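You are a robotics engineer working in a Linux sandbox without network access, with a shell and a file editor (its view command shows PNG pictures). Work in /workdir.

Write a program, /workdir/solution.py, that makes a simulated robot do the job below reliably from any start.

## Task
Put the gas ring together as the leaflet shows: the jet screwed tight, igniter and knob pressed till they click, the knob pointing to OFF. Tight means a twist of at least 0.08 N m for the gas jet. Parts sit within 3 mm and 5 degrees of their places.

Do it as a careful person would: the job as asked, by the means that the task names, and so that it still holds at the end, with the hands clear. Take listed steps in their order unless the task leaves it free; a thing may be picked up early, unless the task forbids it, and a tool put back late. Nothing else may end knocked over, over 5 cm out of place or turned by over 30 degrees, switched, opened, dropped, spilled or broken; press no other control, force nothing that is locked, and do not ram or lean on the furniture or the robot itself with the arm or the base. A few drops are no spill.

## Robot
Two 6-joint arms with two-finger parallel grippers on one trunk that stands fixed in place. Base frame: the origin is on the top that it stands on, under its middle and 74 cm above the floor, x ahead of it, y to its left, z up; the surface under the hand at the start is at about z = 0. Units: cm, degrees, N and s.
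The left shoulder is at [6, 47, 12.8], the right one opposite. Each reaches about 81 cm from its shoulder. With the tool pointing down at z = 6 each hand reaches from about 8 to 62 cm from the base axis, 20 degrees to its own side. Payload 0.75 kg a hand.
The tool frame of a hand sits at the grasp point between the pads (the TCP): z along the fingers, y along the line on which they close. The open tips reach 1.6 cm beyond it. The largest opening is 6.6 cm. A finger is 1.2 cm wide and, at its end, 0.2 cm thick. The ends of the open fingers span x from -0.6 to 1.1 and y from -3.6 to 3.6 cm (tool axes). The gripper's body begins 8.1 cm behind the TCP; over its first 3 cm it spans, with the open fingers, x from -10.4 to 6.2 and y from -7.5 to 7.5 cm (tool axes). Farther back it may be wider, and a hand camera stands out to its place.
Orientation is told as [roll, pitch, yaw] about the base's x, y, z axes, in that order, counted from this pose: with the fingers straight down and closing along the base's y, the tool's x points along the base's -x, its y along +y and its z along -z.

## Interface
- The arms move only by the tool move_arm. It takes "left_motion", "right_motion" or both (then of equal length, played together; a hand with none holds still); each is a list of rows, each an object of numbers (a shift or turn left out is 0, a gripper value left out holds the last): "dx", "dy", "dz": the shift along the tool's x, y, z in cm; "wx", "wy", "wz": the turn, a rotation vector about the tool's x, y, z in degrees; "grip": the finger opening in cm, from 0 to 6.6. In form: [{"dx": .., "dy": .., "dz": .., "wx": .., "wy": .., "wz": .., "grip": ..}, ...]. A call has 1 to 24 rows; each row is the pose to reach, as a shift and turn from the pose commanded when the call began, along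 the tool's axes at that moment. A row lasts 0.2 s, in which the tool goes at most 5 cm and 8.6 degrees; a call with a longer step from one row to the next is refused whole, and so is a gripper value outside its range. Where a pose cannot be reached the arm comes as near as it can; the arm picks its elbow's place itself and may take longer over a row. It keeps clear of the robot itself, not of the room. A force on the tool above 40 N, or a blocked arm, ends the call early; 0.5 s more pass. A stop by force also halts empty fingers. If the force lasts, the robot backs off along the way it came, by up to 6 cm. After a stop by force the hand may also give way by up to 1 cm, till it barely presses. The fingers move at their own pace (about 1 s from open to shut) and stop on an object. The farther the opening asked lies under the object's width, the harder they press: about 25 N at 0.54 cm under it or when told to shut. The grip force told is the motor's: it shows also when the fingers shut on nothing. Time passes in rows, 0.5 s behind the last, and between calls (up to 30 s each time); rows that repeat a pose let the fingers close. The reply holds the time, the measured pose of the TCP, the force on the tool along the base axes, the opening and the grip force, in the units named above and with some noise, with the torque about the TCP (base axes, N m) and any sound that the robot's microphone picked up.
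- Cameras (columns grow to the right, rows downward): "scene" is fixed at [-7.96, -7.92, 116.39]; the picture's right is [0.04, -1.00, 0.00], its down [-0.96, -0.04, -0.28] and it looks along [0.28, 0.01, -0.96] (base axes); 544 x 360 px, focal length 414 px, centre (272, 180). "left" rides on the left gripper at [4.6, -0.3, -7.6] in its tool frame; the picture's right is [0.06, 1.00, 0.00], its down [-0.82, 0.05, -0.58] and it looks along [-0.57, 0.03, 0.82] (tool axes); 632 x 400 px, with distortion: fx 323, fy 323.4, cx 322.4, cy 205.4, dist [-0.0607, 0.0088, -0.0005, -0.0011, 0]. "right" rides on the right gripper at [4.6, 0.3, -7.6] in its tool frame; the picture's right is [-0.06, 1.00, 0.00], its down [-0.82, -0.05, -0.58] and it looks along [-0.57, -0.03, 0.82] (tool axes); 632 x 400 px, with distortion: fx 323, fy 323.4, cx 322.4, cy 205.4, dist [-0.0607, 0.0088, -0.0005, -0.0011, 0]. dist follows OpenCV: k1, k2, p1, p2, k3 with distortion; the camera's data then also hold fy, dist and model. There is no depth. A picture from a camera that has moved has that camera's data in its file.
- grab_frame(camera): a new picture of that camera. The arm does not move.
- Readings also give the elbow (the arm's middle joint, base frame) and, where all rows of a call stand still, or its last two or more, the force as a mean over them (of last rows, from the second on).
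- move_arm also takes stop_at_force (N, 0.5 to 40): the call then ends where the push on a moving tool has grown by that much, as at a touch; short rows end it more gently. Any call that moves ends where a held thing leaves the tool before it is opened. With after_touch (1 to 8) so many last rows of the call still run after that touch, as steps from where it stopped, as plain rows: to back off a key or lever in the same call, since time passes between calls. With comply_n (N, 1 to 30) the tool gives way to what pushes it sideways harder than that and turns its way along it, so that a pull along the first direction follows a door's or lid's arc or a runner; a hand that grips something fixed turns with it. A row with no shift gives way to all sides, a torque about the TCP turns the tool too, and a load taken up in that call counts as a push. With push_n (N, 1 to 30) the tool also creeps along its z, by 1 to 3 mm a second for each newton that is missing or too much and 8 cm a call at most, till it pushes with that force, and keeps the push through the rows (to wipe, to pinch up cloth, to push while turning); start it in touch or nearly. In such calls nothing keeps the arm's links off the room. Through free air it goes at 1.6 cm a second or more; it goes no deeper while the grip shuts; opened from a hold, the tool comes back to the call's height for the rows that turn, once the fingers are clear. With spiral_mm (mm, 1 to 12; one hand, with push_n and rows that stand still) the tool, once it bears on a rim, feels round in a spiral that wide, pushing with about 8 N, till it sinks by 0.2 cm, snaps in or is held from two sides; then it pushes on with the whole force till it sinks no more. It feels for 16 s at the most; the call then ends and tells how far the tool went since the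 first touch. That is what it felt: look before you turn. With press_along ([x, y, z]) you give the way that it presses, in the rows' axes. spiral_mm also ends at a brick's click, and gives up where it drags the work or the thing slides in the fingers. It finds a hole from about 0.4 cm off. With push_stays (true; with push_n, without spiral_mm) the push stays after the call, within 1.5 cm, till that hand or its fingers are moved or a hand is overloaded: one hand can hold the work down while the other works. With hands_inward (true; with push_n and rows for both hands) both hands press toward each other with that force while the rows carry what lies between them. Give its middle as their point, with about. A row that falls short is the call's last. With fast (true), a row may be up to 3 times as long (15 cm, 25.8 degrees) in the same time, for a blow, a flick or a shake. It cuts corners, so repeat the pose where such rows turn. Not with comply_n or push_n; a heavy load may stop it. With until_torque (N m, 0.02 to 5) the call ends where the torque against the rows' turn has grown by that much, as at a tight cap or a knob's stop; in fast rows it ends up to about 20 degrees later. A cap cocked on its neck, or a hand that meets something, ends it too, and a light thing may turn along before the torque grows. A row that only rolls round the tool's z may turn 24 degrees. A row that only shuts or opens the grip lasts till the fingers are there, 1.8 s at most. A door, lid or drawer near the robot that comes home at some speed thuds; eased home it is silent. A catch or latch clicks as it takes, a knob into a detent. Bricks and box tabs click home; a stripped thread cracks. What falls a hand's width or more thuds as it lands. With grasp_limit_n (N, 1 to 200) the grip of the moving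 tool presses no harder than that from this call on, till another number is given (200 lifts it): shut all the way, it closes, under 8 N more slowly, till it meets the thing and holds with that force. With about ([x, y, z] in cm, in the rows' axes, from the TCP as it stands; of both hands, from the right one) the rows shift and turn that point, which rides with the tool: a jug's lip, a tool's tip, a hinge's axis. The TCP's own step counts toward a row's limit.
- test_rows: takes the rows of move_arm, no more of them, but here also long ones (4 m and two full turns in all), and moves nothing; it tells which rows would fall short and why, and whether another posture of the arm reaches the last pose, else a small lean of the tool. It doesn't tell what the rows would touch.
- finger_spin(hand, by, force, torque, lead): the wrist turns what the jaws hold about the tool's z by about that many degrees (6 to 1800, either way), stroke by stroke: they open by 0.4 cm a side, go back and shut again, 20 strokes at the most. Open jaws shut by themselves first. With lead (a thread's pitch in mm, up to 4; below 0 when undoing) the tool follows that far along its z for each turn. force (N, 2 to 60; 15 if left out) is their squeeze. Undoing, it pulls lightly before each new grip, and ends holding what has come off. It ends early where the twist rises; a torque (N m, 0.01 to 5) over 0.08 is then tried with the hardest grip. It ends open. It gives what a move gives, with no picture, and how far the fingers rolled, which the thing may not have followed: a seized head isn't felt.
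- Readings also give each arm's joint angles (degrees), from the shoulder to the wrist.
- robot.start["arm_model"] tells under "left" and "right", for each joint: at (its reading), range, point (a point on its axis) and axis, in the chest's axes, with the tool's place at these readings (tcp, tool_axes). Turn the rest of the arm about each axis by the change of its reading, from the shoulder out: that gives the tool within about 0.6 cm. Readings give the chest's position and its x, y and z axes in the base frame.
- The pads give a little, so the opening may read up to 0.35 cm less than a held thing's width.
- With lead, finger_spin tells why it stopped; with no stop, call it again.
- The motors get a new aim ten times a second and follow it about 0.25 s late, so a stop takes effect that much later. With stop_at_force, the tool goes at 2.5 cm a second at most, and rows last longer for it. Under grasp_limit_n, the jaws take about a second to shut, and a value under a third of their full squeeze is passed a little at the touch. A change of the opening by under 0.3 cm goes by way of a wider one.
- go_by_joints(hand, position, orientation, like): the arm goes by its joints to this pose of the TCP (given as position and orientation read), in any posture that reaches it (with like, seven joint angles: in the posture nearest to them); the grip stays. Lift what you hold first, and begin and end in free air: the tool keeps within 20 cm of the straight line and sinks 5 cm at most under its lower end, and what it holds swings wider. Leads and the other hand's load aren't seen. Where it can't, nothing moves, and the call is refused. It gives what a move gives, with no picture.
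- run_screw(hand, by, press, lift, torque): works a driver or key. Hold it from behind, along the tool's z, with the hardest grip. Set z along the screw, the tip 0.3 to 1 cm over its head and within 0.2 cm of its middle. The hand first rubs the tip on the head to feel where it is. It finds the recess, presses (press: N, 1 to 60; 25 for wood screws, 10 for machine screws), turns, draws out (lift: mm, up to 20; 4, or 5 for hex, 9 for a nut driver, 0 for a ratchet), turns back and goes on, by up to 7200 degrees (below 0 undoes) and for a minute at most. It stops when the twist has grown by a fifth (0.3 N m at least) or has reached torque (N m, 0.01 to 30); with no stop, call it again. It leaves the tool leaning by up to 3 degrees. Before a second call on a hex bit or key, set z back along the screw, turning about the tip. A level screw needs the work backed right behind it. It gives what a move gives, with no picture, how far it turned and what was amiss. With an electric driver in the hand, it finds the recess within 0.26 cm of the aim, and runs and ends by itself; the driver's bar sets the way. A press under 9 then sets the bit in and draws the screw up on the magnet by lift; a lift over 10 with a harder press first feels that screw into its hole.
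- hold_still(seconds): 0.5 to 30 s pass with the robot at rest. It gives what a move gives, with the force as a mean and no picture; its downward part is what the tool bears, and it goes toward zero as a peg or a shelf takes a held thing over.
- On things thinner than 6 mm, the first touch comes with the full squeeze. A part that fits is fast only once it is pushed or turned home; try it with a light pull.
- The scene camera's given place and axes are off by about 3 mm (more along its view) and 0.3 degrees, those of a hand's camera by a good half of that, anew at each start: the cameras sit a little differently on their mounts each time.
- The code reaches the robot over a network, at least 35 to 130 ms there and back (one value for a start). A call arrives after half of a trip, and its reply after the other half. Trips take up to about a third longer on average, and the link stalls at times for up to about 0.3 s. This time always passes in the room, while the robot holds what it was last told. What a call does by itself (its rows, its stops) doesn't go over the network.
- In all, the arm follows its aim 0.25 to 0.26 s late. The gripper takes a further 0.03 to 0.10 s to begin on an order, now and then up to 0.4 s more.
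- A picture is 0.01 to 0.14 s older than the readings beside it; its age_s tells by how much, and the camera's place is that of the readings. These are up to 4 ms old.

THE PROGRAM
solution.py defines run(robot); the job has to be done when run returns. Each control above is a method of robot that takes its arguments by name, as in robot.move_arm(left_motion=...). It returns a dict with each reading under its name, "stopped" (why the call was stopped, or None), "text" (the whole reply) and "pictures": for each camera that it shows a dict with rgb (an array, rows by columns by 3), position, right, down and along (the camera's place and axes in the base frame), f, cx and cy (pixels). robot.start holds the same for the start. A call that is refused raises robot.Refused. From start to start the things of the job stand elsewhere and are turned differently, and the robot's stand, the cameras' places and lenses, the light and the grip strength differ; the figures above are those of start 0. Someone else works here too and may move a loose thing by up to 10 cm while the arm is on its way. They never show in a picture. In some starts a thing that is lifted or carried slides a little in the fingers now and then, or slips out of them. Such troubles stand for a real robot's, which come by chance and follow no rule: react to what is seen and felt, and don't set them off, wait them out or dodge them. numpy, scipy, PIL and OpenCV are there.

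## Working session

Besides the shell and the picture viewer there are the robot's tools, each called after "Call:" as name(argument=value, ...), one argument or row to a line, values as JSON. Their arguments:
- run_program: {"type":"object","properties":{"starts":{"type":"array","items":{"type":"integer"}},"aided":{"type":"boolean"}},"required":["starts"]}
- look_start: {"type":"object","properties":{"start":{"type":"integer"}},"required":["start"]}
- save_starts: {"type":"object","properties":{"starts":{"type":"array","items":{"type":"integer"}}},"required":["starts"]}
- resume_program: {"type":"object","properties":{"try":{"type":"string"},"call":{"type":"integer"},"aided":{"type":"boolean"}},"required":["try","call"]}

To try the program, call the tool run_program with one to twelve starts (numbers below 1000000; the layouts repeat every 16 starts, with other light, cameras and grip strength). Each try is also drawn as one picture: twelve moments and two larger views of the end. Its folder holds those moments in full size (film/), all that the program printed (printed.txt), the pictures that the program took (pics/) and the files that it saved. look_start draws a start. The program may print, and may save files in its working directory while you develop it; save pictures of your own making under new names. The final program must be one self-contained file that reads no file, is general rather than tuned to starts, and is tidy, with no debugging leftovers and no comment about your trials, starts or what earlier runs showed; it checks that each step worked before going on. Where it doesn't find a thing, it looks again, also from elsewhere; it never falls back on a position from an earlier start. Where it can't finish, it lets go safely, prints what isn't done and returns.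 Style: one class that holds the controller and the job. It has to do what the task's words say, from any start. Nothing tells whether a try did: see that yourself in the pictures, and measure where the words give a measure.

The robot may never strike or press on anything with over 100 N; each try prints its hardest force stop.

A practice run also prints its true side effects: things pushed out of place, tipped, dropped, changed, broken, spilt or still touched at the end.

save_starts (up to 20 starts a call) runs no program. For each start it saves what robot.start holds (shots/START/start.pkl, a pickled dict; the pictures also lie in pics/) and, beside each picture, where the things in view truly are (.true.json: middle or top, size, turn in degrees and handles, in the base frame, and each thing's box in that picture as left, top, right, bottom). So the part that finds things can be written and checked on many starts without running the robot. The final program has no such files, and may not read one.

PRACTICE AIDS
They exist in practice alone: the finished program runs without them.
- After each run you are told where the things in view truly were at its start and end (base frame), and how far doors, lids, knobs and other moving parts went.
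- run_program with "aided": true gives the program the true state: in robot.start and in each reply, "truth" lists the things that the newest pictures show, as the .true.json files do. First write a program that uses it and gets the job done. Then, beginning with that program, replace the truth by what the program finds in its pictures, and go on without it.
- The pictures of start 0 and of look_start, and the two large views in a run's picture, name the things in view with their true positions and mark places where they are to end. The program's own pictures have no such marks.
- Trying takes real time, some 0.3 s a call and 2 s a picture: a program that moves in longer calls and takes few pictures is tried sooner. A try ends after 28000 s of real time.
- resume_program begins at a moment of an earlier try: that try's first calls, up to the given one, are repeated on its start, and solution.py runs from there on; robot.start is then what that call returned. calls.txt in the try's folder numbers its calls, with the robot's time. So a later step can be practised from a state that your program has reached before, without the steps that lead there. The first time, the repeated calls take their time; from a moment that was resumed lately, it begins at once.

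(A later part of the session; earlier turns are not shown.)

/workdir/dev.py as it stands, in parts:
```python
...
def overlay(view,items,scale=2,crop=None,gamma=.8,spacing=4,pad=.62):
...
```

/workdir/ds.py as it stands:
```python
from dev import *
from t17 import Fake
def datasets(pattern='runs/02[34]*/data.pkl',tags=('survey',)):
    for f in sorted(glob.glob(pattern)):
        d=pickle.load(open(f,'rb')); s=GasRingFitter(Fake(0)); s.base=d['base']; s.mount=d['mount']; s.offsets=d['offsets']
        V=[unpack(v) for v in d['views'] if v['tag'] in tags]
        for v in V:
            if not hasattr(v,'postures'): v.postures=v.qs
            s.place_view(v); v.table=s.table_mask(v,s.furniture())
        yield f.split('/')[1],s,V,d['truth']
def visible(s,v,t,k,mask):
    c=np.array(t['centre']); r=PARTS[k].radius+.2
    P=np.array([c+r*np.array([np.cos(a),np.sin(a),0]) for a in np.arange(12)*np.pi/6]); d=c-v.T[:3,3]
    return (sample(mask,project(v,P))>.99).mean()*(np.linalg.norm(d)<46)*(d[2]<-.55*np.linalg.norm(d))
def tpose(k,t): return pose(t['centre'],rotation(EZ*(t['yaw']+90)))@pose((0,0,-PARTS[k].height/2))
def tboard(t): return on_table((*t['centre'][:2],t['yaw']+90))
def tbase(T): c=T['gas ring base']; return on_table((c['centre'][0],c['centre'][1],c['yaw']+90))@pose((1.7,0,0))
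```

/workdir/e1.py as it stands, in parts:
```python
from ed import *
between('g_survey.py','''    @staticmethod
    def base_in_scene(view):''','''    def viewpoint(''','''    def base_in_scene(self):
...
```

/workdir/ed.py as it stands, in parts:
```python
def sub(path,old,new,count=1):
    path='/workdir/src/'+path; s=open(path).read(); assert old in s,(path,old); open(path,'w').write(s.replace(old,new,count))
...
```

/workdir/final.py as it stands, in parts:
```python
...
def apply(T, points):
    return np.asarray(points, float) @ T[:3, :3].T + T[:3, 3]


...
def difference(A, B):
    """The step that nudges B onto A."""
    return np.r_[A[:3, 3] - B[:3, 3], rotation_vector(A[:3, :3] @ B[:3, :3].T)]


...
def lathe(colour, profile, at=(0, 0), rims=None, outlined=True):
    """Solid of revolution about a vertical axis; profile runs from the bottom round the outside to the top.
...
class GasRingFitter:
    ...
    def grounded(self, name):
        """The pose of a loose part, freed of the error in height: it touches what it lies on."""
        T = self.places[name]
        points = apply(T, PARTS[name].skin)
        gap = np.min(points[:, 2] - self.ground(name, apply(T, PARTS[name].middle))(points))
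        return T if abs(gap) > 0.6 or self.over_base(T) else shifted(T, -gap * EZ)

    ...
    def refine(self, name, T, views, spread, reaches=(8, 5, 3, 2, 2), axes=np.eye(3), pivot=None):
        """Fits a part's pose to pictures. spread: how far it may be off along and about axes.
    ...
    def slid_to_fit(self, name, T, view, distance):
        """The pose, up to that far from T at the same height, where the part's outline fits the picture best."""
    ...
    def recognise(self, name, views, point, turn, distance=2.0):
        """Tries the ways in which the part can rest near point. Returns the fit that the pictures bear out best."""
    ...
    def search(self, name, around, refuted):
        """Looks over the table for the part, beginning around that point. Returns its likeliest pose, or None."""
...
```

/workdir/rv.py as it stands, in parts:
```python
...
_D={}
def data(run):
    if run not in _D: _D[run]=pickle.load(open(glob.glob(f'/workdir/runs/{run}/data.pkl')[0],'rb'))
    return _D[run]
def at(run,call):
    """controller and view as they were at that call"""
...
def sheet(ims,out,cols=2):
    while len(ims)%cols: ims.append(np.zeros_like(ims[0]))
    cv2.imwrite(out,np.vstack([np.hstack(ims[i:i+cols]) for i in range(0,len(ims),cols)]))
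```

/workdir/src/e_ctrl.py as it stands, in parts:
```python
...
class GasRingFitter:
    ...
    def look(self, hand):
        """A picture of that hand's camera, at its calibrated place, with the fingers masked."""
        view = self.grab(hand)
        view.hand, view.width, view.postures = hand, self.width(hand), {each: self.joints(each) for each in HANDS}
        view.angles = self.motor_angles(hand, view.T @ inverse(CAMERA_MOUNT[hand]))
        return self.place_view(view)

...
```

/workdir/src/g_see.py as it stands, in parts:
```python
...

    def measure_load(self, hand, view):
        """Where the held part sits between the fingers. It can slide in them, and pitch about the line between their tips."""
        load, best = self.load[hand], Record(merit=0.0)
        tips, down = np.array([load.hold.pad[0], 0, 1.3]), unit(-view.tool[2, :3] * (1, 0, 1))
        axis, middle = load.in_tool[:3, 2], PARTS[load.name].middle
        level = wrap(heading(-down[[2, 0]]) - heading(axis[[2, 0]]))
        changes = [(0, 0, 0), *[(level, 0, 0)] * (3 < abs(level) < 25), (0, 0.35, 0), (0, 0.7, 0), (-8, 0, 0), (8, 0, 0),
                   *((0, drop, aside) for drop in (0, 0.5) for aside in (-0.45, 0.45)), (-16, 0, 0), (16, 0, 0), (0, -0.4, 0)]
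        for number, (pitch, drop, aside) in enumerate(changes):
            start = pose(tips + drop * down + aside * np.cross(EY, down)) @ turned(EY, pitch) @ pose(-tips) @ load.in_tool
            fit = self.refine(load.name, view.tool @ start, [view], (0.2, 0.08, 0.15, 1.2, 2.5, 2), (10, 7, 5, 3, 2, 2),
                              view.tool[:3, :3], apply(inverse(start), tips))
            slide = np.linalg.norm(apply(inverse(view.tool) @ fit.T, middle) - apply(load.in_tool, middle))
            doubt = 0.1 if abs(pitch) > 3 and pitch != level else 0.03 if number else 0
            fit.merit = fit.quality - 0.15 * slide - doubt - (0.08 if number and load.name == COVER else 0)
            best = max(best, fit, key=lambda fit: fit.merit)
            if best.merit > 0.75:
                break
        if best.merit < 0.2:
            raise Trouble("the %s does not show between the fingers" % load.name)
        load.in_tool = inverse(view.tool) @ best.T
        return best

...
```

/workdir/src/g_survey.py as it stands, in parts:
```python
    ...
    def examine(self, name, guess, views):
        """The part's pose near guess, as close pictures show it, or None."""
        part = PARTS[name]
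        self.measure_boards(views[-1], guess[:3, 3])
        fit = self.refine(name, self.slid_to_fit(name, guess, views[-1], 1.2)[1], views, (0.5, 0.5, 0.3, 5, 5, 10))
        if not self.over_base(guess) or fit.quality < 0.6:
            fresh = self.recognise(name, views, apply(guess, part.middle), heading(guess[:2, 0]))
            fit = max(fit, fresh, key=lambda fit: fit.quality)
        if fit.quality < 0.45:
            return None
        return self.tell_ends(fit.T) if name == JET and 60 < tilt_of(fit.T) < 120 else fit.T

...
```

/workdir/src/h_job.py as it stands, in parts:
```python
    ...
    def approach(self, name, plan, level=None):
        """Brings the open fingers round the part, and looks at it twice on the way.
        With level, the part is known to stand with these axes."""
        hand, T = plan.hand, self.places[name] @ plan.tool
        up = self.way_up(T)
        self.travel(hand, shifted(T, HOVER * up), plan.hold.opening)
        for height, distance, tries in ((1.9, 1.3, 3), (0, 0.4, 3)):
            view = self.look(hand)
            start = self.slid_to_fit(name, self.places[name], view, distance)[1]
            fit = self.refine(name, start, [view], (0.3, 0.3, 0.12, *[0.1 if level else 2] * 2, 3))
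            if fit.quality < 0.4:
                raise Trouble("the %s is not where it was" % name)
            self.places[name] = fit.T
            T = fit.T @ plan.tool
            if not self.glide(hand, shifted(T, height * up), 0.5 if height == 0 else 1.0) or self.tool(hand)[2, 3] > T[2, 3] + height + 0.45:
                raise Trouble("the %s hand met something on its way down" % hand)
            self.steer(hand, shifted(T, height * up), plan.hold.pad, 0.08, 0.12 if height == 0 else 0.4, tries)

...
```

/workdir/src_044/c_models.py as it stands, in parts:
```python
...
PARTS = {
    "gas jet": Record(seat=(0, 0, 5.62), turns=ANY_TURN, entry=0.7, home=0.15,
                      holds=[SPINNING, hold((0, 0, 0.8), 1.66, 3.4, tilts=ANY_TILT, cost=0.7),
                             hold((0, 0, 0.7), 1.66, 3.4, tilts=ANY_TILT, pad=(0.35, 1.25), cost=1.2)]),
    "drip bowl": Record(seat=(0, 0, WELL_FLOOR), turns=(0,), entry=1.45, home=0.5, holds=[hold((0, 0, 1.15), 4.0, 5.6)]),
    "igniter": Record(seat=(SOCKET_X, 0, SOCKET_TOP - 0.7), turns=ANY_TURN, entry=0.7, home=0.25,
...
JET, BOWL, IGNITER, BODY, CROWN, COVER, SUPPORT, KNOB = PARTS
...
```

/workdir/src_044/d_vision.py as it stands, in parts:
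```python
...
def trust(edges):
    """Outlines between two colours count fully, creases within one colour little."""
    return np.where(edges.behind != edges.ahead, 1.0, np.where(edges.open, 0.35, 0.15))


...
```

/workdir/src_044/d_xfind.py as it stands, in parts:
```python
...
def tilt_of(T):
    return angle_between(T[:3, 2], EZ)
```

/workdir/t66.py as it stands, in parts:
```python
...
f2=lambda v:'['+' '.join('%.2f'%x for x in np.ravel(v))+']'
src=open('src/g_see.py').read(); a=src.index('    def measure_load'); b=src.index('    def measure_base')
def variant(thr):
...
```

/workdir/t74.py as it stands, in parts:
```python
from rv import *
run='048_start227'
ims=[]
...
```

View /workdir/v/a.png

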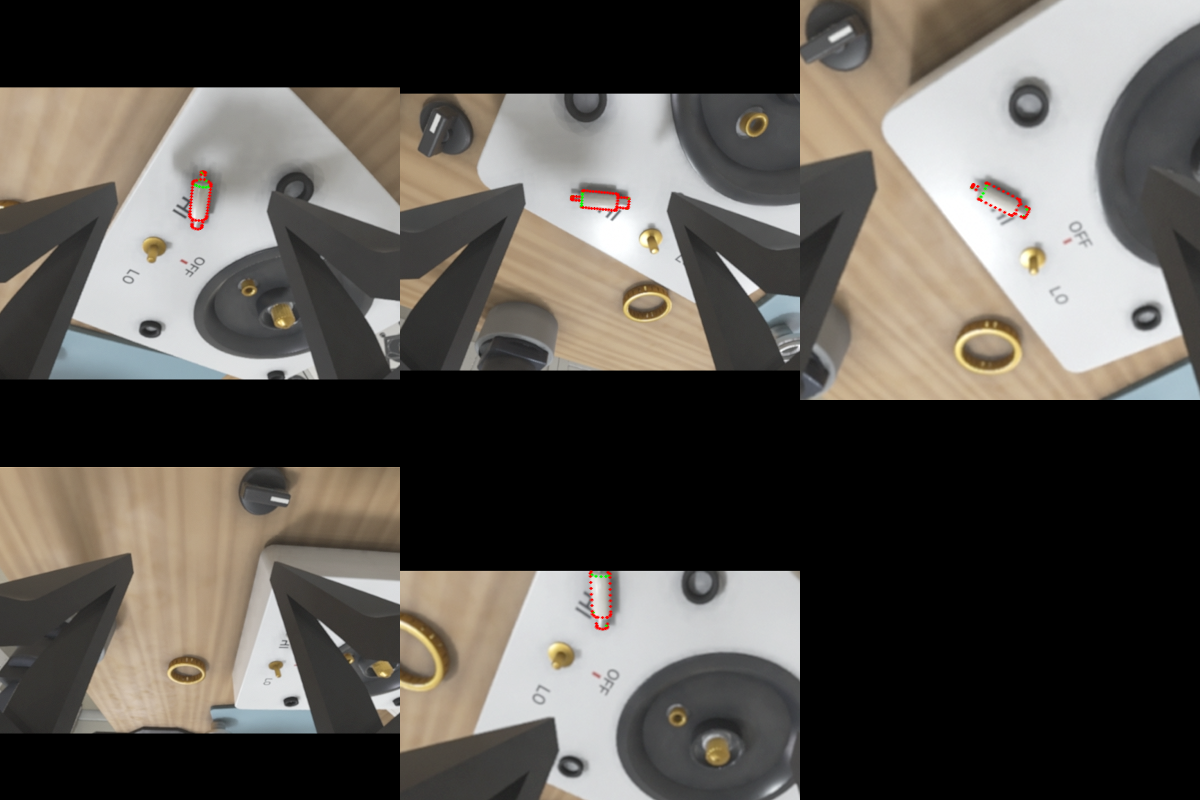

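```bash
cd /workdir && cat > t75.py <<'EOF'
from rv import *
ims=[]
for run,c1,c2 in (('048_start227',277,279),('039_start19',None,255),('039_start51',None,285),('043_start211',None,250)):
    calls=[p['call'] for p in data(run)['views']]; c1=calls[calls.index(c2)-1]
    s,v=at(run,c2); v0=at(run,c1)[1]; views=[v0,v]; guess=s.places[IGNITER]
    fit=s.refine(IGNITER,s.slid_to_fit(IGNITER,guess,v,1.2)[1],views,(0.5,0.5,0.3,5,5,10))
    fresh=s.recognise(IGNITER,views,apply(guess,PARTS[IGNITER].middle),0)
    f2=s.refine(IGNITER,guess,views,(0.3,0.3,0.15,3,3,5))
    for f in (fit,fresh,f2): print(run,'q%.2f'%f.quality,[round(m.quality,2) for m in f.matches],[round(m.share,2) for m in f.matches],difference(f.T,guess).round(2))
    ims+=[overlay(x,[(PARTS[IGNITER].solids,fit.T)],crop=300,pad=0.8) for x in views]
sheet(ims,'v/a.png',4)
EOF
python t75.py; cat src/d_vision.py
```

```text
048_start227 q0.33 [np.float64(0.3), np.float64(0.36)] [np.float64(0.42), np.float64(0.41)] [ 0.35  0.29 -0.35  1.7   0.86  1.07]
048_start227 q0.43 [np.float64(0.56), np.float64(0.39)] [np.float64(0.66), np.float64(0.49)] [  -1.36    3.15   -0.02  -20.87  -10.79 -177.96]
048_start227 q0.62 [np.float64(0.69), np.float64(0.56)] [np.float64(0.8), np.float64(0.71)] [-0.05  0.    0.07  1.59  0.83 -0.16]
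039_start19 q0.70 [np.float64(0.71), np.float64(0.7)] [np.float64(0.8), np.float64(0.8)] [0.26 0.16 0.03 0.4  0.21 0.17]
039_start19 q0.64 [np.float64(0.71), np.float64(0.71)] [np.float64(0.79), np.float64(0.83)] [ 0.26  0.17  0.05  2.24 -3.22  0.19]
039_start19 q0.46 [np.float64(0.7), np.float64(0.23)] [np.float64(0.77), np.float64(0.3)] [-0.07  0.04  0.17  0.99  0.52  0.16]
039_start51 q0.66 [np.float64(0.67), np.float64(0.65)] [np.float64(0.8), np.float64(0.81)] [-0.18  0.1  -0.02  0.4   0.22  0.33]
039_start51 q0.60 [np.float64(0.66), np.float64(0.66)] [np.float64(0.76), np.float64(0.8)] [-0.19  0.08 -0.05 -0.26  1.21  0.31]
039_start51 q0.66 [np.float64(0.68), np.float64(0.65)] [np.float64(0.82), np.float64(0.8)] [-0.17  0.1  -0.02  0.46  0.25  0.27]
043_start211 q0.60 [np.float64(0.6), np.float64(0.6)] [np.float64(0.72), np.float64(0.74)] [-0.13  0.01  0.15  0.66  0.34  0.18]
043_start211 q0.36 [np.float64(0.37), np.float64(0.44)] [np.float64(0.56), np.float64(0.57)] [ 0.46  0.52  0.35  7.33  3.3  -4.07]
043_start211 q0.46 [np.float64(0.6), np.float64(0.32)] [np.float64(0.76), np.float64(0.38)] [-0.    0.12 -0.06 -2.87 -1.46 -0.94]


# ---------------------------------------------------------------- matching edges


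def tones(rgb):
    """Log brightness, yellowness and redness."""
    r, g, b = np.moveaxis(np.log(rgb + 6), -1, 0)
    return (r + g + b) / 3, g - b, r - g


def ramp(value, low, high):
    return np.clip((value - low) / (high - low), 0, 1)


def edge_profiles(view, uv, edges, reach):
    """Strength of a fitting edge at whole-pixel steps (-reach .. reach) along the normal of each edge point."""
    steps = np.arange(-reach - 2, reach + 3.0)
    line = uv[:, None] + edges.normals[:, None] * steps[:, None]
    across = 0.8 * edges.normals[:, None, ::-1] * [1, -1]
    rgb = (sample(view.rgb, line - across) + sample(view.rgb, line) + sample(view.rgb, line + across)) / 3
    free = sample(view.free, line) > 0.99
    strength = np.linalg.norm(rgb[:, 3:-1] - rgb[:, 1:-3], axis=2)
    light, yellow, red = (tone[:, :-4] - tone[:, 4:] for tone in tones(rgb))
    gate = np.ones_like(strength)
    for colour, change in (("black", -2.5 * light), ("brass", 3 * yellow), ("red", 3 * red), ("blue", -2 * (yellow + red))):
        sign = ((edges.behind == colour).astype(float) - (edges.ahead == colour))[:, None]
        gate = np.where(sign != 0, ramp(sign * change, 0.1, 0.7), gate)
    faint = edges.open & (edges.behind == "black") & (edges.ahead == "black")
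    gain = np.where(faint, 7, 3) / (rgb.mean((1, 2)) + 40)
    return strength, gate * (free[:, :-4] & free[:, 4:]) * np.tanh(gain[:, None] * strength)


def find_edges(view, uv, edges, reach):
    """For each edge point the offset of the best edge along its normal, and how clear that edge is (0 to 1)."""
    strength, score = edge_profiles(view, uv, edges, reach + 1)
    before, here, after = strength[:, :-2], strength[:, 1:-1], strength[:, 2:]
    steps = np.arange(-reach, reach + 1.0)
    score = score[:, 1:-1] * ((here >= before) & (here > after))
    best = np.argmax(score * np.exp(-0.7 * (steps / reach) ** 2), 1)
    rows = np.arange(len(uv))
    a, b, c = before[rows, best], here[rows, best], after[rows, best]
    return steps[best] + np.clip(0.5 * (a - c) / np.minimum(a - 2 * b + c, -1e-6), -0.5, 0.5), score[rows, best]


def trust(edges):
    """Outlines between two colours count fully, creases within one colour little."""
    return np.where(edges.behind != edges.ahead, 1.0, np.where(edges.open, 0.35, 0.15))


def fit_edges(sights, start, prior, reaches=(8, 5, 3, 2), spacing=4.0):
    """Fits parameters to the pictures. Each sight is (view, solids, parameters -> pose in the camera, hiders);
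    prior(parameters) gives further residuals in standard deviations.
    Returns the parameters, their covariance, and for each sight the share and count of its outline that is matched."""
    x = np.array(start, float)
    for reach in reaches:
        found = []
        for view, solids, place, hiders in sights:
            edges = visible_edges(solids, view, place(x), spacing, hiders)
            uv = to_pixels(view, apply(place(x), edges.points))
            offset, score = find_edges(view, uv, edges, reach)
            found.append(Record(view=view, place=place, edges=edges, score=score, aim=uv + offset[:, None] * edges.normals))

        def misses(p):
            return [np.sum((to_pixels(f.view, apply(f.place(p), f.edges.points)) - f.aim) * f.edges.normals, 1) for f in found]

        weight = np.concatenate([f.score * trust(f.edges) for f in found]) / EDGE_NOISE ** 2
        for scale in (0.5 * reach, 0.3 * reach, 0.22 * reach):
            now, extra = np.concatenate(misses(x)), prior(x)
            slope = np.array([np.r_[np.concatenate(misses(x + d)) - now, prior(x + d) - extra] for d in 1e-3 * np.eye(len(x))]).T / 1e-3
            w = np.r_[weight * (2.0 / reach) / (1 + (now / scale) ** 2) ** 2, np.ones(len(extra))]
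            information = slope.T @ (slope * w[:, None]) + 1e-6 * np.eye(len(x))
            x = x - np.linalg.solve(information, slope.T @ (w * np.r_[now, extra]))
    shares = []
    for f, miss in zip(found, misses(x)):
        outline = trust(f.edges) == 1
        matched = outline & (np.abs(miss) < 1.0) & (f.score > 0.12)
        weight = trust(f.edges)
        quality = weight @ (np.exp(-miss ** 2) * ramp(f.score, 0.05, 0.35)) / (weight.sum() + 4)
        shares.append(Record(share=matched.sum() / max(outline.sum(), 1), count=int(matched.sum()), quality=quality))
    return x, np.linalg.inv(information), shares


EDGE_NOISE = 0.8


def tone_slopes(view, blur):
    if blur not in view.slopes:
        tone = np.dstack(tones(cv2.GaussianBlur(view.rgb, (0, 0), blur))).astype(np.float32)
        clear = cv2.erode(view.free, np.ones((2 * int(1.5 * blur + 1) + 1,) * 2, np.uint8))[..., None]
        view.slopes[blur] = [cv2.Sobel(tone, cv2.CV_32F, *way, scale=blur / 3.2) * clear for way in ((1, 0), (0, 1))]
    return view.slopes[blur]


def search_shift(view, solids, in_camera, radius, step=2.0, hiders=(), spacing=7.0):
    """Slides a thing's outline over the picture. Returns its score (0 to 1) and its pose at the best place."""
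    edges = visible_edges(solids, view, in_camera, spacing, hiders)
    use = trust(edges) > 0.2
    if use.sum() < 6:
        return 0.0, in_camera
    grid = np.arange(-int(radius / step), int(radius / step) + 1) * step
    shifts = np.array([(u, v) for u in grid for v in grid if np.hypot(u, v) <= radius + 1e-6])
    where = to_pixels(view, apply(in_camera, edges.points[use]))[:, None] + shifts
    along_u, along_v = (sample(slope, where) for slope in tone_slopes(view, 0.6 * step))
    normals = edges.normals[use]
    rise = along_u * normals[:, 0, None, None] + along_v * normals[:, 1, None, None]
    response = np.sqrt(rise ** 2 @ np.array([1.0, 6.0, 6.0]))
    for colour, change in (("black", 0.6 * rise[..., 0]), ("brass", -0.8 * rise[..., 1]), ("red", -rise[..., 2])):
        sign = ((edges.behind[use] == colour).astype(float) - (edges.ahead[use] == colour))[:, None]
        response = np.where(sign != 0, np.maximum(sign * change, 0), response)
    weight = trust(edges)[use]
    scores = weight @ np.tanh(3.5 * response) / weight.sum()
    best = int(np.argmax(scores))
    middle = np.median(where[:, len(shifts) // 2], 0)
    a, b = camera_rays(view, [middle, middle + shifts[best]])
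    return float(scores[best]), pose(axes=swing(a, b)) @ in_camera
```

View /workdir/v/a.png

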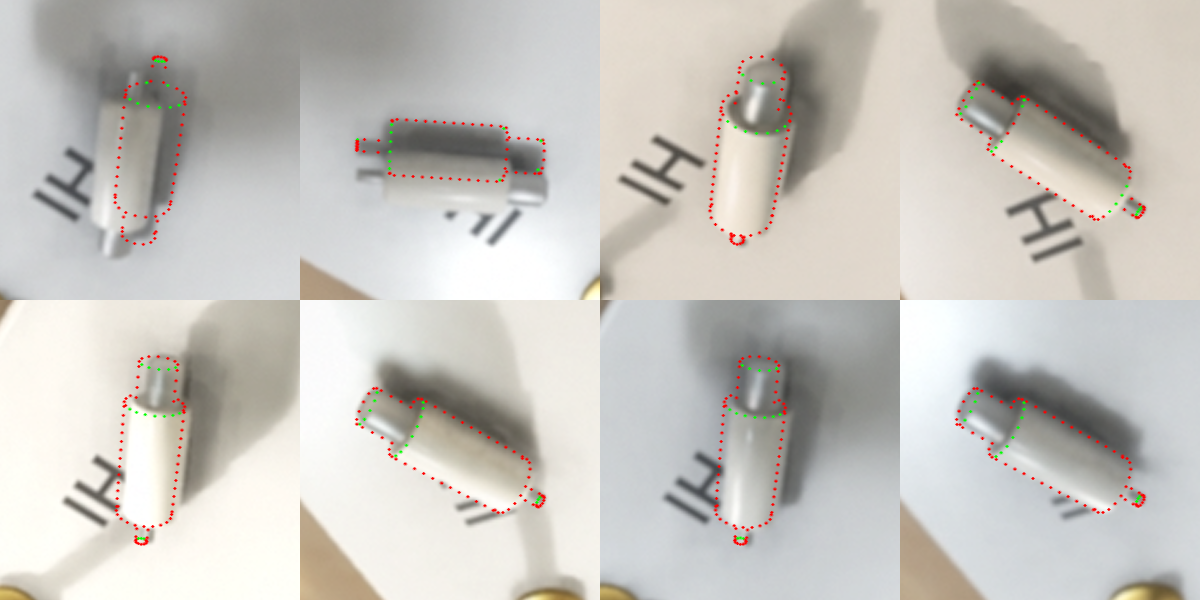

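```bash
cd /workdir && python - <<'EOF'
import re,glob,numpy as np,collections
D=collections.defaultdict(list)
for f in glob.glob('runs/03[2-9]_*/log.txt')+glob.glob('runs/04[3-8]_*/log.txt'):
    k=None
    for l in open(f):
        m=re.match(r'approach (.*?) (left|right) tilt (\S+)',l)
        if m: k=m[1]; t=m[3]
        m=re.search(r'down q.*miss \[(\S+) (\S+) (\S+) .*F\[(\S+) (\S+) (\S+)\]',l)
        if m and float(m[3])<1: D[k].append((float(m[6]),float(m[3]),f[5:-8],t))
        m=re.search(r'lined up \[(\S+) (\S+) (\S+) .*F\[(\S+) (\S+) (\S+)\]',l)
        if m: D['up '+k].append((float(m[6]),float(m[3]),f[5:-8],t))
for k,v in sorted(D.items()):
    print(k,len(v),np.percentile([x[0] for x in v],[0,10,50,90,100]).round(1),[x for x in sorted(v)[::-1] if x[0]>6][:7])
EOF
sed -n 1,24p src/d_xfind.py; sed -n 1,40p src/c_models.py | grep -n "white"
```

```text
burner body 44 [-1.5 -1.1  0.1  1.4  2. ] []
burner cover 46 [-2.  -1.4  0.2  1.8  2.4] []
control knob 53 [-0.5  0.7  2.6 11.7 34.6] [(34.6, 0.1, '032_start33', '45'), (15.4, -0.04, '034_start25', '15'), (13.5, -0.05, '048_start232', '-5'), (13.1, 0.06, '032_start7', '-10'), (12.4, 0.01, '043_start209', '40'), (11.9, 0.01, '043_start208', '25'), (10.7, -0.09, '039_start19', '-5')]
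drip bowl 51 [-2.4 -1.2  0.4  1.5  3.9] []
flame crown 47 [-1.6 -0.9  0.5  1.5  2.2] []
gas jet 103 [-1.8 -1.2  0.1  1.6 11.4] [(11.4, -0.06, '033_start0', '-90'), (8.9, -0.06, '039_start139', '20'), (8.4, -0.02, '039_start51', '45'), (7.6, 0.13, '043_start211', '-45')]
igniter 54 [-2.2 -1.3  0.8 17.9 34.5] [(34.5, 0.23, '048_start239', '-90'), (34.1, 0.18, '044_start223', '55'), (29.6, 0.1, '048_start239', '55'), (27.0, 0.13, '048_start239', '50'), (24.4, 0.12, '034_start15', '50'), (18.9, 0.23, '039_start19', '-90'), (15.5, 0.32, '043_start211', '-90')]
pan support 47 [-1.8 -1.3 -0.1  1.2  2. ] []
up burner body 44 [-3.2 -2.1 -1.   0.1  0.7] []
up burner cover 43 [-3.6 -2.7 -2.  -1.  -0.3] []
up control knob 46 [-2.5 -1.5 -0.2  1.   1.6] []
up drip bowl 48 [-3.4 -2.5 -1.5  0.2  0.8] []
up flame crown 44 [-3.1 -1.9 -1.2 -0.   1.1] []
up gas jet 50 [-2.1 -1.5 -0.5  1.2  4.7] []
up igniter 44 [-2.1 -1.1  0.2  1.1  1.7] []
up pan support 50 [-7.9 -6.9 -5.4 -4.5 -3. ] []


# ---------------------------------------------------------------- spotting things on the table

GRID = 0.25
PLAN = np.stack(np.meshgrid(np.arange(0, 68, GRID), np.arange(-72, 82, GRID), indexing="ij"), -1)


def from_above(view, mask, z):
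    """The picture laid onto the level z of PLAN, and where that holds."""
    points = np.dstack([PLAN, np.full(PLAN.shape[:2], z)])
    pixels, ray = project(view, points), points - view.T[:3, 3]
    distance = np.linalg.norm(ray, axis=2)
    rgb = cv2.GaussianBlur(view.rgb, (0, 0), float(np.clip(0.08 * view.lens[0, 0] / abs(ray[0, 0, 2]), 0.5, 3)))
    return sample(rgb, pixels), (sample(mask, pixels) > 0.99) & (distance < 56) & (ray[..., 2] < -0.45 * distance)


def likeness(view, rgb, colour):
    """A measure that is greater on things of that colour than on the table or on a board."""
    light, yellow, red = np.array(tones(rgb)) - view.grey[:, None, None]
    return {"black": -2.5 * light, "brass": 5 * (yellow - 0.7 * red), "white": 2.5 * light - 4 * np.hypot(yellow, red),
            "steel": 0.6 * light - 6 * np.hypot(yellow, red), "blue": -4 * (yellow + red)}[colour]


39:        block("white", upright(back + front, 0, WELL_FLOOR), loop(back + front, DECK)),
40:        lathe("white", [(7.09, WELL_FLOOR), (10.2, WELL_FLOOR), (10.2, DECK), (7.08, DECK)], rims=[0, 3], outlined=False),
```

```bash
cd /workdir && f(){ grep -v "^     base" runs/$1/log.txt | grep -B$3 -A$4 "$2" | cut -c1-200; echo ----; }; f 048_start224 "TROUBLE in try_part #80" 4 6;  f 048_start224 "#404 the" 5 4; f 048_start224 "#464 the" 5 1; f 048_start232 "TROUBLE" 3 3; f 048_start231 "#287 q" 8 14
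```

```text
located gas jet #75 [23.65 39.01 0.99] 
approach gas jet left tilt 50 cost 8.1 pad [0.35 1.25] goal [37.02 -6.23 5.62] T0 real=277
    #80 t=171.9 ["left hand out of reach, approached as far as the arm can: row 4 (row 4: the arm would meet the robot's body; short by 0.5 cm and 0.0 degrees)"]
  down q0.75  miss [0.03 -0.14 0.84 -0.88 0.24 -0.13] #80 F[0.10 0.80 1.00] w3.41
!! TROUBLE in try_part #80 the left hand met something on its way down
  tell_ends [0.13 0.99 0.06] [0.15 0.99 0.02] #88
located gas jet #88 [23.63 38.99 0.96] 
approach gas jet left tilt 80 cost 4.2 pad [0.35 1.05] goal [24.98 -1.25 6.28] T20 real=314
  down q0.83  miss [-0.05 -0.02 -0.01 -0.40 -0.06 -0.08] #98 F[0.70 -0.30 -0.60] w3.40
  load q0.73 s0.95 [0.04 0.00 -0.00 -0.01 1.30 -0.25]  #101 F[0.50 0.80 -2.20] w1.60
  load q0.76 s0.94 [-0.05 -0.00 0.06 -0.01 0.30 -0.09]  #104 F[0.20 0.70 0.40] w1.60
----
CHECKPOINT 388 pan support t=544 real=871
located pan support #393 [41.62 32.19 0.78] 
approach pan support left tilt -15 cost 1.5 pad [0.35 1.05] goal [37.03 -6.27 6.12] T0 real=883
  down q0.80  miss [-0.09 0.06 -0.13 -0.49 -0.37 -0.13] #402 F[0.80 0.10 -1.20] w6.21
    #404 t=563.2 ['stopped in row 3 (left hand): the held thing left the tool; the commanded pose is now the measured one']
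!! TROUBLE in try_part #404 the pan support slipped out of the fingers
located pan support #409 [41.61 32.42 0.74] 
approach pan support left tilt -15 cost 1.6 pad [0.35 1.05] goal [37.03 -6.27 6.12] T0 real=908
  down q0.72  miss [-0.02 0.01 -0.06 -0.44 -0.15 -0.19] #420 F[0.00 0.10 -0.50] w6.17
  load q0.77 s0.85 [0.14 0.00 -0.08 0.18 0.11 -0.18]  #423 F[1.00 -0.20 -7.80] w4.77
----
located control knob #449 [16.02 32.54 0.19] 
approach control knob left tilt 25 cost 1.7 pad [0.35 1.05] goal [24.55 -6.24 6.20] T0 real=1000
  down q0.74  miss [-0.17 0.02 0.01 0.13 0.31 -0.11] #459 F[-0.90 2.50 7.10] w3.13
  load q0.73 s0.90 [0.02 0.00 0.03 0.64 -0.38 -2.37]  #462 F[-0.10 0.10 -2.10] w1.27
    #464 t=643.0 ['heard: thud', 'stopped in row 11 (left hand): the held thing left the tool; the commanded pose is now the measured one']
!! TROUBLE in try_part #464 the control knob slipped out of the fingers
  examine failed control knob #469 2 [27.57 1.47 8.12] 
----
approach burner body right tilt 0 cost 0.0 pad [0.35 1.05] goal [29.62 -6.38 4.57] T0 real=597
    #240 t=392.1 ["right hand out of reach, approached as far as the arm can: row 3 (row 3: the arm would meet the robot's body; short by 0.3 cm and 6.0 degrees)"]
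  down q0.24  miss [-0.46 -4.11 3.92 10.89 -10.98 93.53] #240 F[2.20 -2.00 -0.60] w6.59
!! TROUBLE in try_part #240 the right arm was stopped on its way
located burner body #245 [20.26 -48.71 0.91] 
approach burner body right tilt 20 cost 0.9 pad [0.35 1.05] goal [29.62 -6.38 4.57] T0 real=609
  down q0.68  miss [0.03 -0.01 0.03 0.01 -0.06 -0.02] #250 F[0.60 -0.70 1.50] w6.59
----
      SEEN [0.09 0.27 2.03] y45.4 t1.0 
  lined up [-0.01 0.08 1.89 -0.37 1.06 -0.08] #278 F[1.20 1.50 -2.90] w5.90
  lowered 0.95 [0.15 0.19 0.95 0.79 -0.34 0.33] #281 F[1.80 1.40 0.40] w5.90 
    #282 t=442.2 ['the right tool went since the first touch: [0.01, 0.0, -0.53]', 'stopped in row 2 (right hand): it sank and bears again, or is held from two sides; the commanded pose is now the mea
  SPIRAL [0.16 0.00 -0.91 0.80 -0.64 -0.09] #282 F[-0.50 -1.60 3.50] w5.85 
  load q0.48 s0.61 [0.05 0.01 -0.27 0.34 5.00 -0.56]  #283 F[-0.50 -1.60 3.50] w5.85
      SEEN [0.17 0.15 0.28] y45.8 t3.3 
  press_home True #283 F[-0.50 -1.60 3.50] w5.85
INSPECT burner body #287 q0.36 SEEN [-0.03 -0.04 0.32] y45.7 t6.4  False
INSPECT burner body #291 q0.47 SEEN [-0.04 0.01 0.23] y46.4 t5.5  False
INSPECT burner body #291 q0.47 SEEN [-0.04 0.01 0.23] y49.2 t5.5  False
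located burner body #291 [31.83 3.87 4.81] 
approach burner body left tilt 0 cost 0.1 pad [0.35 1.05] goal [31.96 3.98 4.57] T0 real=687
  down q0.74  miss [-0.05 0.04 -0.38 0.14 0.43 -0.14] #301 F[1.10 -2.80 0.10] w6.61
  load q0.68 s0.94 [-0.12 0.01 0.01 -0.12 -1.45 0.01]  #304 F[0.30 -0.30 -2.30] w5.88
  load q0.66 s0.87 [0.00 0.00 0.01 0.04 -0.10 0.00]  #306 F[-3.40 5.00 -1.00] w5.88
      SEEN [0.16 -0.07 3.65] y134.9 t0.4 
  load q0.66 s0.86 [-0.00 0.00 -0.00 -0.09 0.07 -0.01]  #312 F[2.30 -4.00 -1.30] w5.88
      SEEN [-0.01 0.04 2.24] y135.1 t0.3 
  lined up [0.00 -0.12 1.84 -0.10 -0.18 -0.01] #320 F[-0.30 -0.20 -3.20] w5.88
  lowered -0.03 [-0.02 -0.09 -0.03 -0.29 0.17 -0.05] #325 F[-1.20 0.10 7.90] w5.88 
  load q0.71 s0.94 [0.03 -0.00 -0.05 -0.09 1.34 -0.01]  #326 F[-1.20 0.10 7.90] w5.88
      SEEN [0.01 0.01 0.03] y134.9 t1.3 
----
```

```bash
cd /workdir && awk '/CHECKPOINT.*drip/,/CHECKPOINT.*igniter/' runs/048_start225/log.txt | grep -v "^     base" | cut -c1-170 | head -40; awk '/CHECKPOINT.*knob/,0' runs/048_start225/log.txt | grep -v "^     base" | cut -c1-170 | head -40
```

```text
CHECKPOINT 156 drip bowl t=293 real=461
located drip bowl #160 [38.41 -44.08 0.79] 
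approach drip bowl right tilt 0 cost 0.2 pad [0.35 1.05] goal [31.63 -5.96 4.57] T0 real=471
  down q0.57  miss [0.01 0.06 -0.06 0.05 0.00 -0.08] #167 F[0.40 -0.60 1.40] w5.55
!! TROUBLE in try_part #169 the drip bowl slipped out of the fingers
    #170 t=311.7 ['stopped (right hand): the held thing left the tool; the commanded pose is now the measured one']
located drip bowl #174 [38.30 -44.19 0.86] 
approach drip bowl right tilt 0 cost 0.2 pad [0.35 1.05] goal [31.63 -5.96 4.57] T0 real=492
  down q0.64  miss [-0.01 0.02 0.03 -0.28 -0.09 0.11] #179 F[0.70 0.50 1.70] w5.54
    #181 t=324.5 ['stopped in row 3 (right hand): the held thing left the tool; the commanded pose is now the measured one']
!! TROUBLE in try_part #181 the drip bowl slipped out of the fingers
located drip bowl #186 [38.04 -44.07 0.85] 
approach drip bowl right tilt 0 cost 0.3 pad [0.35 1.05] goal [31.63 -5.96 4.57] T0 real=511
  down q0.60  miss [-0.06 0.10 -0.17 0.27 0.58 0.10] #196 F[0.00 0.60 1.50] w5.58
  load q0.59 s0.79 [0.01 -0.01 0.00 -0.67 -0.25 0.21]  #199 F[0.00 0.00 -3.80] w3.93
    #200 t=343.8 ['stopped in row 10 (right hand): the held thing left the tool; the commanded pose is now the measured one']
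!! TROUBLE in try_part #200 the drip bowl slipped out of the fingers
  examine failed drip bowl #205 2 [34.58 -27.66 1.00] 
  search drip bowl #205-207 [37.44 -40.06 0.94] 
located drip bowl #211 [37.42 -40.02 0.86] 
approach drip bowl right tilt 0 cost 0.4 pad [0.35 1.05] goal [31.63 -5.96 4.57] T0 real=551
  down q0.62  miss [-0.08 0.05 -0.13 -0.26 0.51 0.09] #221 F[1.70 0.20 -0.50] w5.61
  load q0.64 s0.91 [0.02 0.03 -0.01 0.17 0.12 -0.03]  #224 F[0.30 0.30 -2.60] w3.92
  load q0.61 s0.90 [-0.01 -0.02 0.16 -0.25 0.04 -3.35]  #226 F[-2.00 -3.80 -1.50] w3.91
      SEEN [-0.46 0.08 3.32] y3.5 t0.3 
  load q0.58 s0.85 [-0.01 0.00 -0.00 0.06 0.10 -0.30]  #234 F[0.30 0.60 -1.50] w3.91
      SEEN [0.05 0.03 2.19] y0.3 t0.3 
  lined up [0.01 0.04 1.68 -0.09 0.36 0.06] #239 F[-0.70 -1.60 -0.90] w3.91
  lowered -0.00 [0.05 -0.02 -0.00 0.26 -0.18 -0.15] #244 F[0.20 -0.20 8.90] w3.91 
  load q0.60 s0.87 [-0.02 -0.00 -0.00 -0.05 -0.13 -0.20]  #245 F[0.20 -0.20 8.90] w3.91
      SEEN [0.06 -0.02 -0.02] y-0.2 t0.6 
  press_home True #245 F[0.20 -0.20 8.90] w3.91
INSPECT drip bowl #249 q0.59 SEEN [0.10 -0.02 -0.01] y-0.3 t0.7  True
INSPECT drip bowl #253 q0.78 SEEN [0.05 0.03 -0.06] y0.9 t0.6  True
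located drip bowl #253 [31.70 -6.02 4.51] 
CHECKPOINT 253 igniter t=398 real=628
CHECKPOINT 442 control knob t=640 real=1111
located control knob #446 [18.44 40.70 0.70] 
approach control knob left tilt 40 cost 4.2 pad [0.35 1.05] goal [19.00 10.00 0.00] T0 real=1130
  down q0.73  miss [0.00 0.01 0.02 0.47 0.12 0.27] #455 F[-1.00 -0.70 1.90] w3.20
  load q0.73 s0.88 [0.05 0.00 -0.01 -0.66 0.35 0.97]  #458 F[0.20 -0.30 -1.60] w1.27
  load q0.66 s0.76 [-0.01 0.01 0.01 0.19 0.04 -0.37]  #460 F[-1.80 2.60 0.00] w1.27
  lowered 0.65 [-0.12 0.08 0.67 -0.70 0.67 0.58] #464 F[-1.20 5.80 16.20] w1.27 
located control knob #471 [18.93 10.01 0.12] 
approach control knob left tilt -15 cost 0.9 pad [0.35 1.05] goal [19.19 -6.03 6.20] T0 real=1187
  down q0.57  miss [-0.03 0.04 0.01 0.18 0.23 -0.01] #480 F[-0.60 0.50 1.30] w3.20
  load q0.56 s0.66 [0.06 -0.01 0.06 -0.39 -0.20 1.56]  #483 F[0.00 0.30 -2.40] w1.27
  load q0.66 s0.81 [0.02 -0.00 -0.09 -0.33 -0.62 0.54]  #486 F[-0.60 -0.80 0.10] w1.27
      SEEN [-0.03 0.12 3.97] y-0.3 t0.6 
  load q0.67 s0.84 [0.00 0.00 0.00 0.06 -0.45 -0.04]  #491 F[1.20 -3.80 -0.60] w1.27
      SEEN [0.00 0.09 1.91] y-0.1 t0.1 
  lined up [0.00 0.04 1.65 0.27 -0.06 -0.12] #495 F[-0.10 5.20 -0.50] w1.27
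  lowered 1.36 [-0.05 -0.23 1.36 -0.80 0.06 -0.39] #496 F[-0.10 -3.20 11.50] w1.27 
    #497 t=729.1 ['the left tool went since the first touch: [0.07, 0.23, -0.16]', 'stopped in row 2 (left hand): it sank and bears again, or is held from two sides; the 
  SPIRAL [0.06 0.24 -0.18 0.68 -0.05 -0.02] #497 F[-0.40 0.20 0.70] w1.27 
  press_home False #497 F[-0.40 0.20 0.70] w1.27
  load q0.65 s0.81 [0.00 0.00 -0.01 -0.49 -0.28 0.45]  #500 F[0.70 -2.70 -0.70] w1.27
      SEEN [0.07 -0.02 3.84] y-0.6 t1.0 
  load q0.67 s0.85 [-0.00 -0.00 0.01 0.03 -0.29 0.05]  #504 F[0.70 -6.30 -0.10] w1.27
      SEEN [0.04 -0.05 2.10] y0.0 t0.4 
  lined up [0.02 -0.02 1.77 0.12 0.34 0.23] #510 F[0.60 -4.90 0.20] w1.27
  lowered 1.01 [0.01 0.06 1.01 -0.59 -0.54 -0.15] #513 F[-0.20 -3.80 0.40] w1.27 
    #514 t=745.7 ['the left tool went since the first touch: [-0.04, 0.0, -0.07]', 'heard: snap', 'stopped in row 2 (left hand): it sank and bears again, or is held from 
  SPIRAL [-0.08 0.00 -0.96 -0.27 -0.23 -0.26] #514 F[-0.60 -1.30 1.90] w1.27 
  press_home True #514 F[-0.60 -1.30 1.90] w1.27
INSPECT control knob #518 q0.79 SEEN [-0.06 0.02 0.13] y-2.3 t1.6  True
INSPECT burner cover #522 q0.67 SEEN [-0.04 0.15 0.11] y30.1 t0.5  True
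located burner cover #522 [31.71 -5.79 8.16] 
INSPECT pan support #528 q0.83 SEEN [-0.04 0.10 -0.02] y0.0 t0.2  True
located pan support #528 [31.62 -5.96 6.10] 
END t=777 real=1365 calls 529 cpu=110 mem=282 8
```

```bash
cd /workdir && grep -n '"white"' src/*.py | cut -c1-170; sed -n 84,135p src/d_xfind.py; grep -n "def visible_edges" -A48 src/a_geom.py
```

```text
src/c_models.py:39:        block("white", upright(back + front, 0, WELL_FLOOR), loop(back + front, DECK)),
src/c_models.py:40:        lathe("white", [(7.09, WELL_FLOOR), (10.2, WELL_FLOOR), (10.2, DECK), (7.08, DECK)], rims=[0, 3], outlined=False),
src/c_models.py:41:        *(block("white", upright(deck, WELL_FLOOR, DECK), []) for deck in decks),
src/c_models.py:77:    "igniter": [lathe("white", [(0, 0.7), (0.5, 0.7), (0.5, 2.75), (0.4, 2.85), (0, 2.85)], rims=[1, 2]),
src/c_models.py:88:                     block("white", upright(POINTER, 2.3, 2.302), loop(POINTER, 2.302))]}
src/d_xfind.py:21:    return {"black": -2.5 * light, "brass": 5 * (yellow - 0.7 * red), "white": 2.5 * light - 4 * np.hypot(yellow, red),
src/d_xfind.py:116:         "igniter": ("white", 1.2, {0: ring_pairs(0.1, 1.3)}),
def contrast_peaks(measure, valid, pairs, count=3):
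    """Places on PLAN where the measure is greater at the first than at the second point of the pairs, as (score, x, y)."""
    rows, columns = (np.flatnonzero(valid.any(axis)) for axis in (1, 0))
    if not len(rows):
        return []
    box = slice(rows[0], rows[-1] + 1), slice(columns[0], columns[-1] + 1)
    steps = np.round(np.asarray(pairs) / GRID).astype(int)
    margin, (height, width) = np.abs(steps).max(), valid[box].shape
    padded = np.pad(np.where(valid, measure, np.nan)[box].astype(np.float32), margin, constant_values=np.nan)
    total, seen = np.zeros((2, height, width), np.float32)
    for pair in steps + margin:
        inner, outer = (padded[i:i + height, j:j + width] for i, j in pair)
        step = np.tanh(inner - outer)
        total += np.nan_to_num(step)
        seen += ~np.isnan(step)
    score = cv2.GaussianBlur(total / np.maximum(seen, 0.75 * len(pairs)), (0, 0), 0.8)
    i, j = np.nonzero((score > 0.3) & (score == cv2.dilate(score, np.ones((9, 9), np.uint8))))
    return sorted(zip(score[i, j], *PLAN[box][i, j].T), reverse=True)[:count]


def ring_pairs(inner, outer, count=12):
    return [(inner * way, outer * way) for way in (rotation(a * EZ)[:2, 0] for a in np.arange(count) * 360 / count)]


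def frame_pairs(turn):
    return [(apply(turned(EZ, turn + quarter), [(FOOT, y, 0), (FOOT + out, y, 0)])[:, :2])
            for quarter in (0, 90, 180, 270) for y, out in ((-6, -1.3), (-3, 1.3), (3, -1.3), (6, 1.3))]


# How each part shows from above: its colour, the height of what shows, and for each turn pairs of points on and beside it.
SIGNS = {"gas jet": ("brass", 0.8, {0: ring_pairs(0.4, 1.7)}),
         "drip bowl": ("black", 1.2, {0: ring_pairs(6.3, 8.8, 16)}),
         "igniter": ("white", 1.2, {0: ring_pairs(0.1, 1.3)}),
         "burner body": ("steel", 2.4, {0: ring_pairs(1.8, 4.4)}),
         "flame crown": ("brass", 0.9, {0: ring_pairs(2.7, 4.1) + ring_pairs(2.7, 1.2, 6)}),
         "burner cover": ("black", 1.0, {0: ring_pairs(2.1, 4.1)}),
         "pan support": ("black", 2.2, {turn: frame_pairs(turn) for turn in range(0, 90, 5)}),
         "control knob": ("black", 0.8, {0: ring_pairs(1.1, 3.0)})}


def spot_part(name, view, mask, level=BOARD_TOP / 2):
    """Places where the part may lie on that level, the likeliest first."""
    colour, height, patterns = SIGNS[name]
    rgb, valid = from_above(view, mask, level + height)
    measure, spots = likeness(view, rgb, colour), []
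    for score, x, y, turn in sorted(((*peak, turn) for turn, pairs in patterns.items()
                                     for peak in contrast_peaks(measure, valid, pairs)), reverse=True):
        if all(np.hypot(*(spot.point[:2] - (x, y))) > 1.5 for spot in spots):
            spots.append(Record(score=float(score), point=np.array([x, y, level + height]), turn=turn, view=view))
    return spots[:3]


249:def visible_edges(solids, view, in_camera, spacing=4.0, hiders=()):
250-    """Edge points of a thing (pose in_camera) that the view shows, with the picture's normal at each and the
251-    colours on its two sides ("" for a background that is not black). hiders are (solids, pose in the camera) of other things."""
252-    back = inverse(in_camera)
253-    eye = back[:3, 3]
254-    pixel = max(np.linalg.norm(eye), 6.0) / view.lens[0, 0]
255-    points, tangents = edge_candidates(solids, eye, spacing * pixel)
256-    uv = to_pixels(view, apply(in_camera, points))
257-    along = to_pixels(view, apply(in_camera, points + 0.01 * tangents)) - uv
258-    keep = (sample(view.free, uv) > 0.99) & (np.linalg.norm(along, axis=1) > 0.002 / pixel)
259-    points, uv, along = points[keep], uv[keep], unit(along[keep])
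260-    normals = np.c_[along[:, 1], -along[:, 0]]
261-    if not len(points):
262-        return Record(points=points, normals=normals, behind=np.array([], str), ahead=np.array([], str), open=np.zeros(0, bool))
263-    rays = camera_rays(view, np.vstack([uv + step * normals for step in (-0.15, 0.15, -1.2, 1.2)]))
264-    depth, which = (v.reshape(4, -1) for v in cast(solids, eye, rays @ back[:3, :3].T))
265-    distance = np.linalg.norm(points - eye, axis=1)
266-    keep = depth[:2].min(0) > distance - 0.25 - 4 * pixel
267-    keep &= np.abs(depth[:2] - distance).min(0) < 0.35 + 4 * pixel
268-    colours, backdrop = np.array([solid.colour for solid in solids] + [""], object)[which[2:]], np.full((2, len(points)), np.inf)
269-    for other, where in hiders:
270-        frame = inverse(where)
271-        far, met = (v.reshape(2, -1) for v in cast(other, frame[:3, 3], rays[2 * len(points):] @ frame[:3, :3].T))
272-        keep &= far.min(0) > distance
273-        shows = (which[2:] < 0) & (far < backdrop)
274-        colours[shows] = np.array(["black" if solid.colour == "black" else "" for solid in other], object)[met[shows]]
275-        backdrop = np.minimum(far, backdrop)
276-    with np.errstate(invalid="ignore"):
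277-        step = ~(np.abs(depth[0] - depth[1]) < 0.3)
278-    return Record(points=points[keep], normals=normals[keep], behind=colours[0, keep], ahead=colours[1, keep],
279-                  open=step[keep])
```

```bash
cd /workdir && cat > t76.py <<'EOF'
# igniter examine regression
from rv import *
import rv
runs=[os.path.basename(r) for r in sorted(glob.glob('runs/03[2349]_*')+glob.glob('runs/04[348]_*'))]
for run in runs[int(sys.argv[1])::2]:
    try: d=data(run)
    except Exception: continue
    vs=d['views']; n=0
    for p,p2,p3 in zip(vs,vs[1:],vs[2:]):
        if p['tag']==p2['tag']=='locate igniter' and (p3['tag']=='approach igniter' or (run,p2['call'])==('048_start227',279)) and p2['call']<280:
            s,v=at(run,p2['call']); v0=at(run,p['call'])[1]
            if IGNITER not in s.places: continue
            o=s.refine; Q=[]
            def ref(*a,**k):
                f=o(*a,**k); Q.append(f); return f
            s.refine=ref
            T=s.examine(IGNITER,s.places[IGNITER],[v0,v])
            q=max([f.quality for f in Q if T is not None and f.T is T],default=0)
            print(run[:3],'%3s L%-2d'%(run[9:],int(run[9:])%16),p2['call'],'NONE' if T is None else '%s T%.0f q%.2f dz%.2f'%(apply(T,PARTS[IGNITER].middle).round(1),tilt_of(T),q,(s.places.__setitem__(IGNITER,T),T[2,3]-s.grounded(IGNITER)[2,3])[1]),flush=True)
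    rv._D.clear()
EOF
export OMP_NUM_THREADS=1; (python t76.py 0 > /tmp/a0 &  python t76.py 1 > /tmp/a1; wait); sort -k3,3V /tmp/a0 /tmp/a1 > /tmp/old
python - <<'EOF'
from ed import *
sub('c_models.py','"igniter": [lathe("white",','"igniter": [lathe("china",')
sub('d_xfind.py','"white": 2.5 * light','"china": 2.5 * light')
sub('d_xfind.py','"igniter": ("white",','"igniter": ("china",')
sub('d_vision.py','''    weight = trust(edges)[use]
    scores''','''    china = (edges.behind[use] == "china").astype(float) - (edges.ahead[use] == "china")
    response *= np.where(china[:, None] * rise[..., 0] > 0, 0.3, 1.0)
    weight = trust(edges)[use]
    scores''')
sub('g_see.py','''    def measure_load(''','''    def fit_near(self, name, T, views, distance, spread):
        """The better of two fits: from T, and from where the outline has slid to, which may be the part's shadow."""
        starts = (T, self.slid_to_fit(name, T, views[-1], distance)[1])
        return max((self.refine(name, start, views, spread) for start in starts), key=lambda fit: fit.quality)

    def measure_load(''')
sub('g_survey.py','fit = self.refine(name, self.slid_to_fit(name, guess, views[-1], 1.2)[1], views, (0.5, 0.5, 0.3, 5, 5, 10))','fit = self.fit_near(name, guess, views, 1.2, (0.5, 0.5, 0.3, 5, 5, 10))')
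sub('h_job.py','''            view = self.look(hand)
            start = self.slid_to_fit(name, self.places[name], view, distance)[1]
            fit = self.refine(name, start, [view], (0.3, 0.3, 0.12, *[0.1 if level else 2] * 2, 3))
''','''            fit = self.fit_near(name, self.places[name], [self.look(hand)], distance, (0.3, 0.3, 0.12, *[0.1 if level else 2] * 2, 3))
''')
EOF
(python t76.py 0 > /tmp/a0 &  python t76.py 1 > /tmp/a1; wait); sort -k3,3V /tmp/a0 /tmp/a1 > /tmp/new; paste <(cut -c1-62 /tmp/old) <(cut -c17-62 /tmp/new) | column -t -s$'\t' | cut -c1-120
```

```text
bash: column: command not found
```

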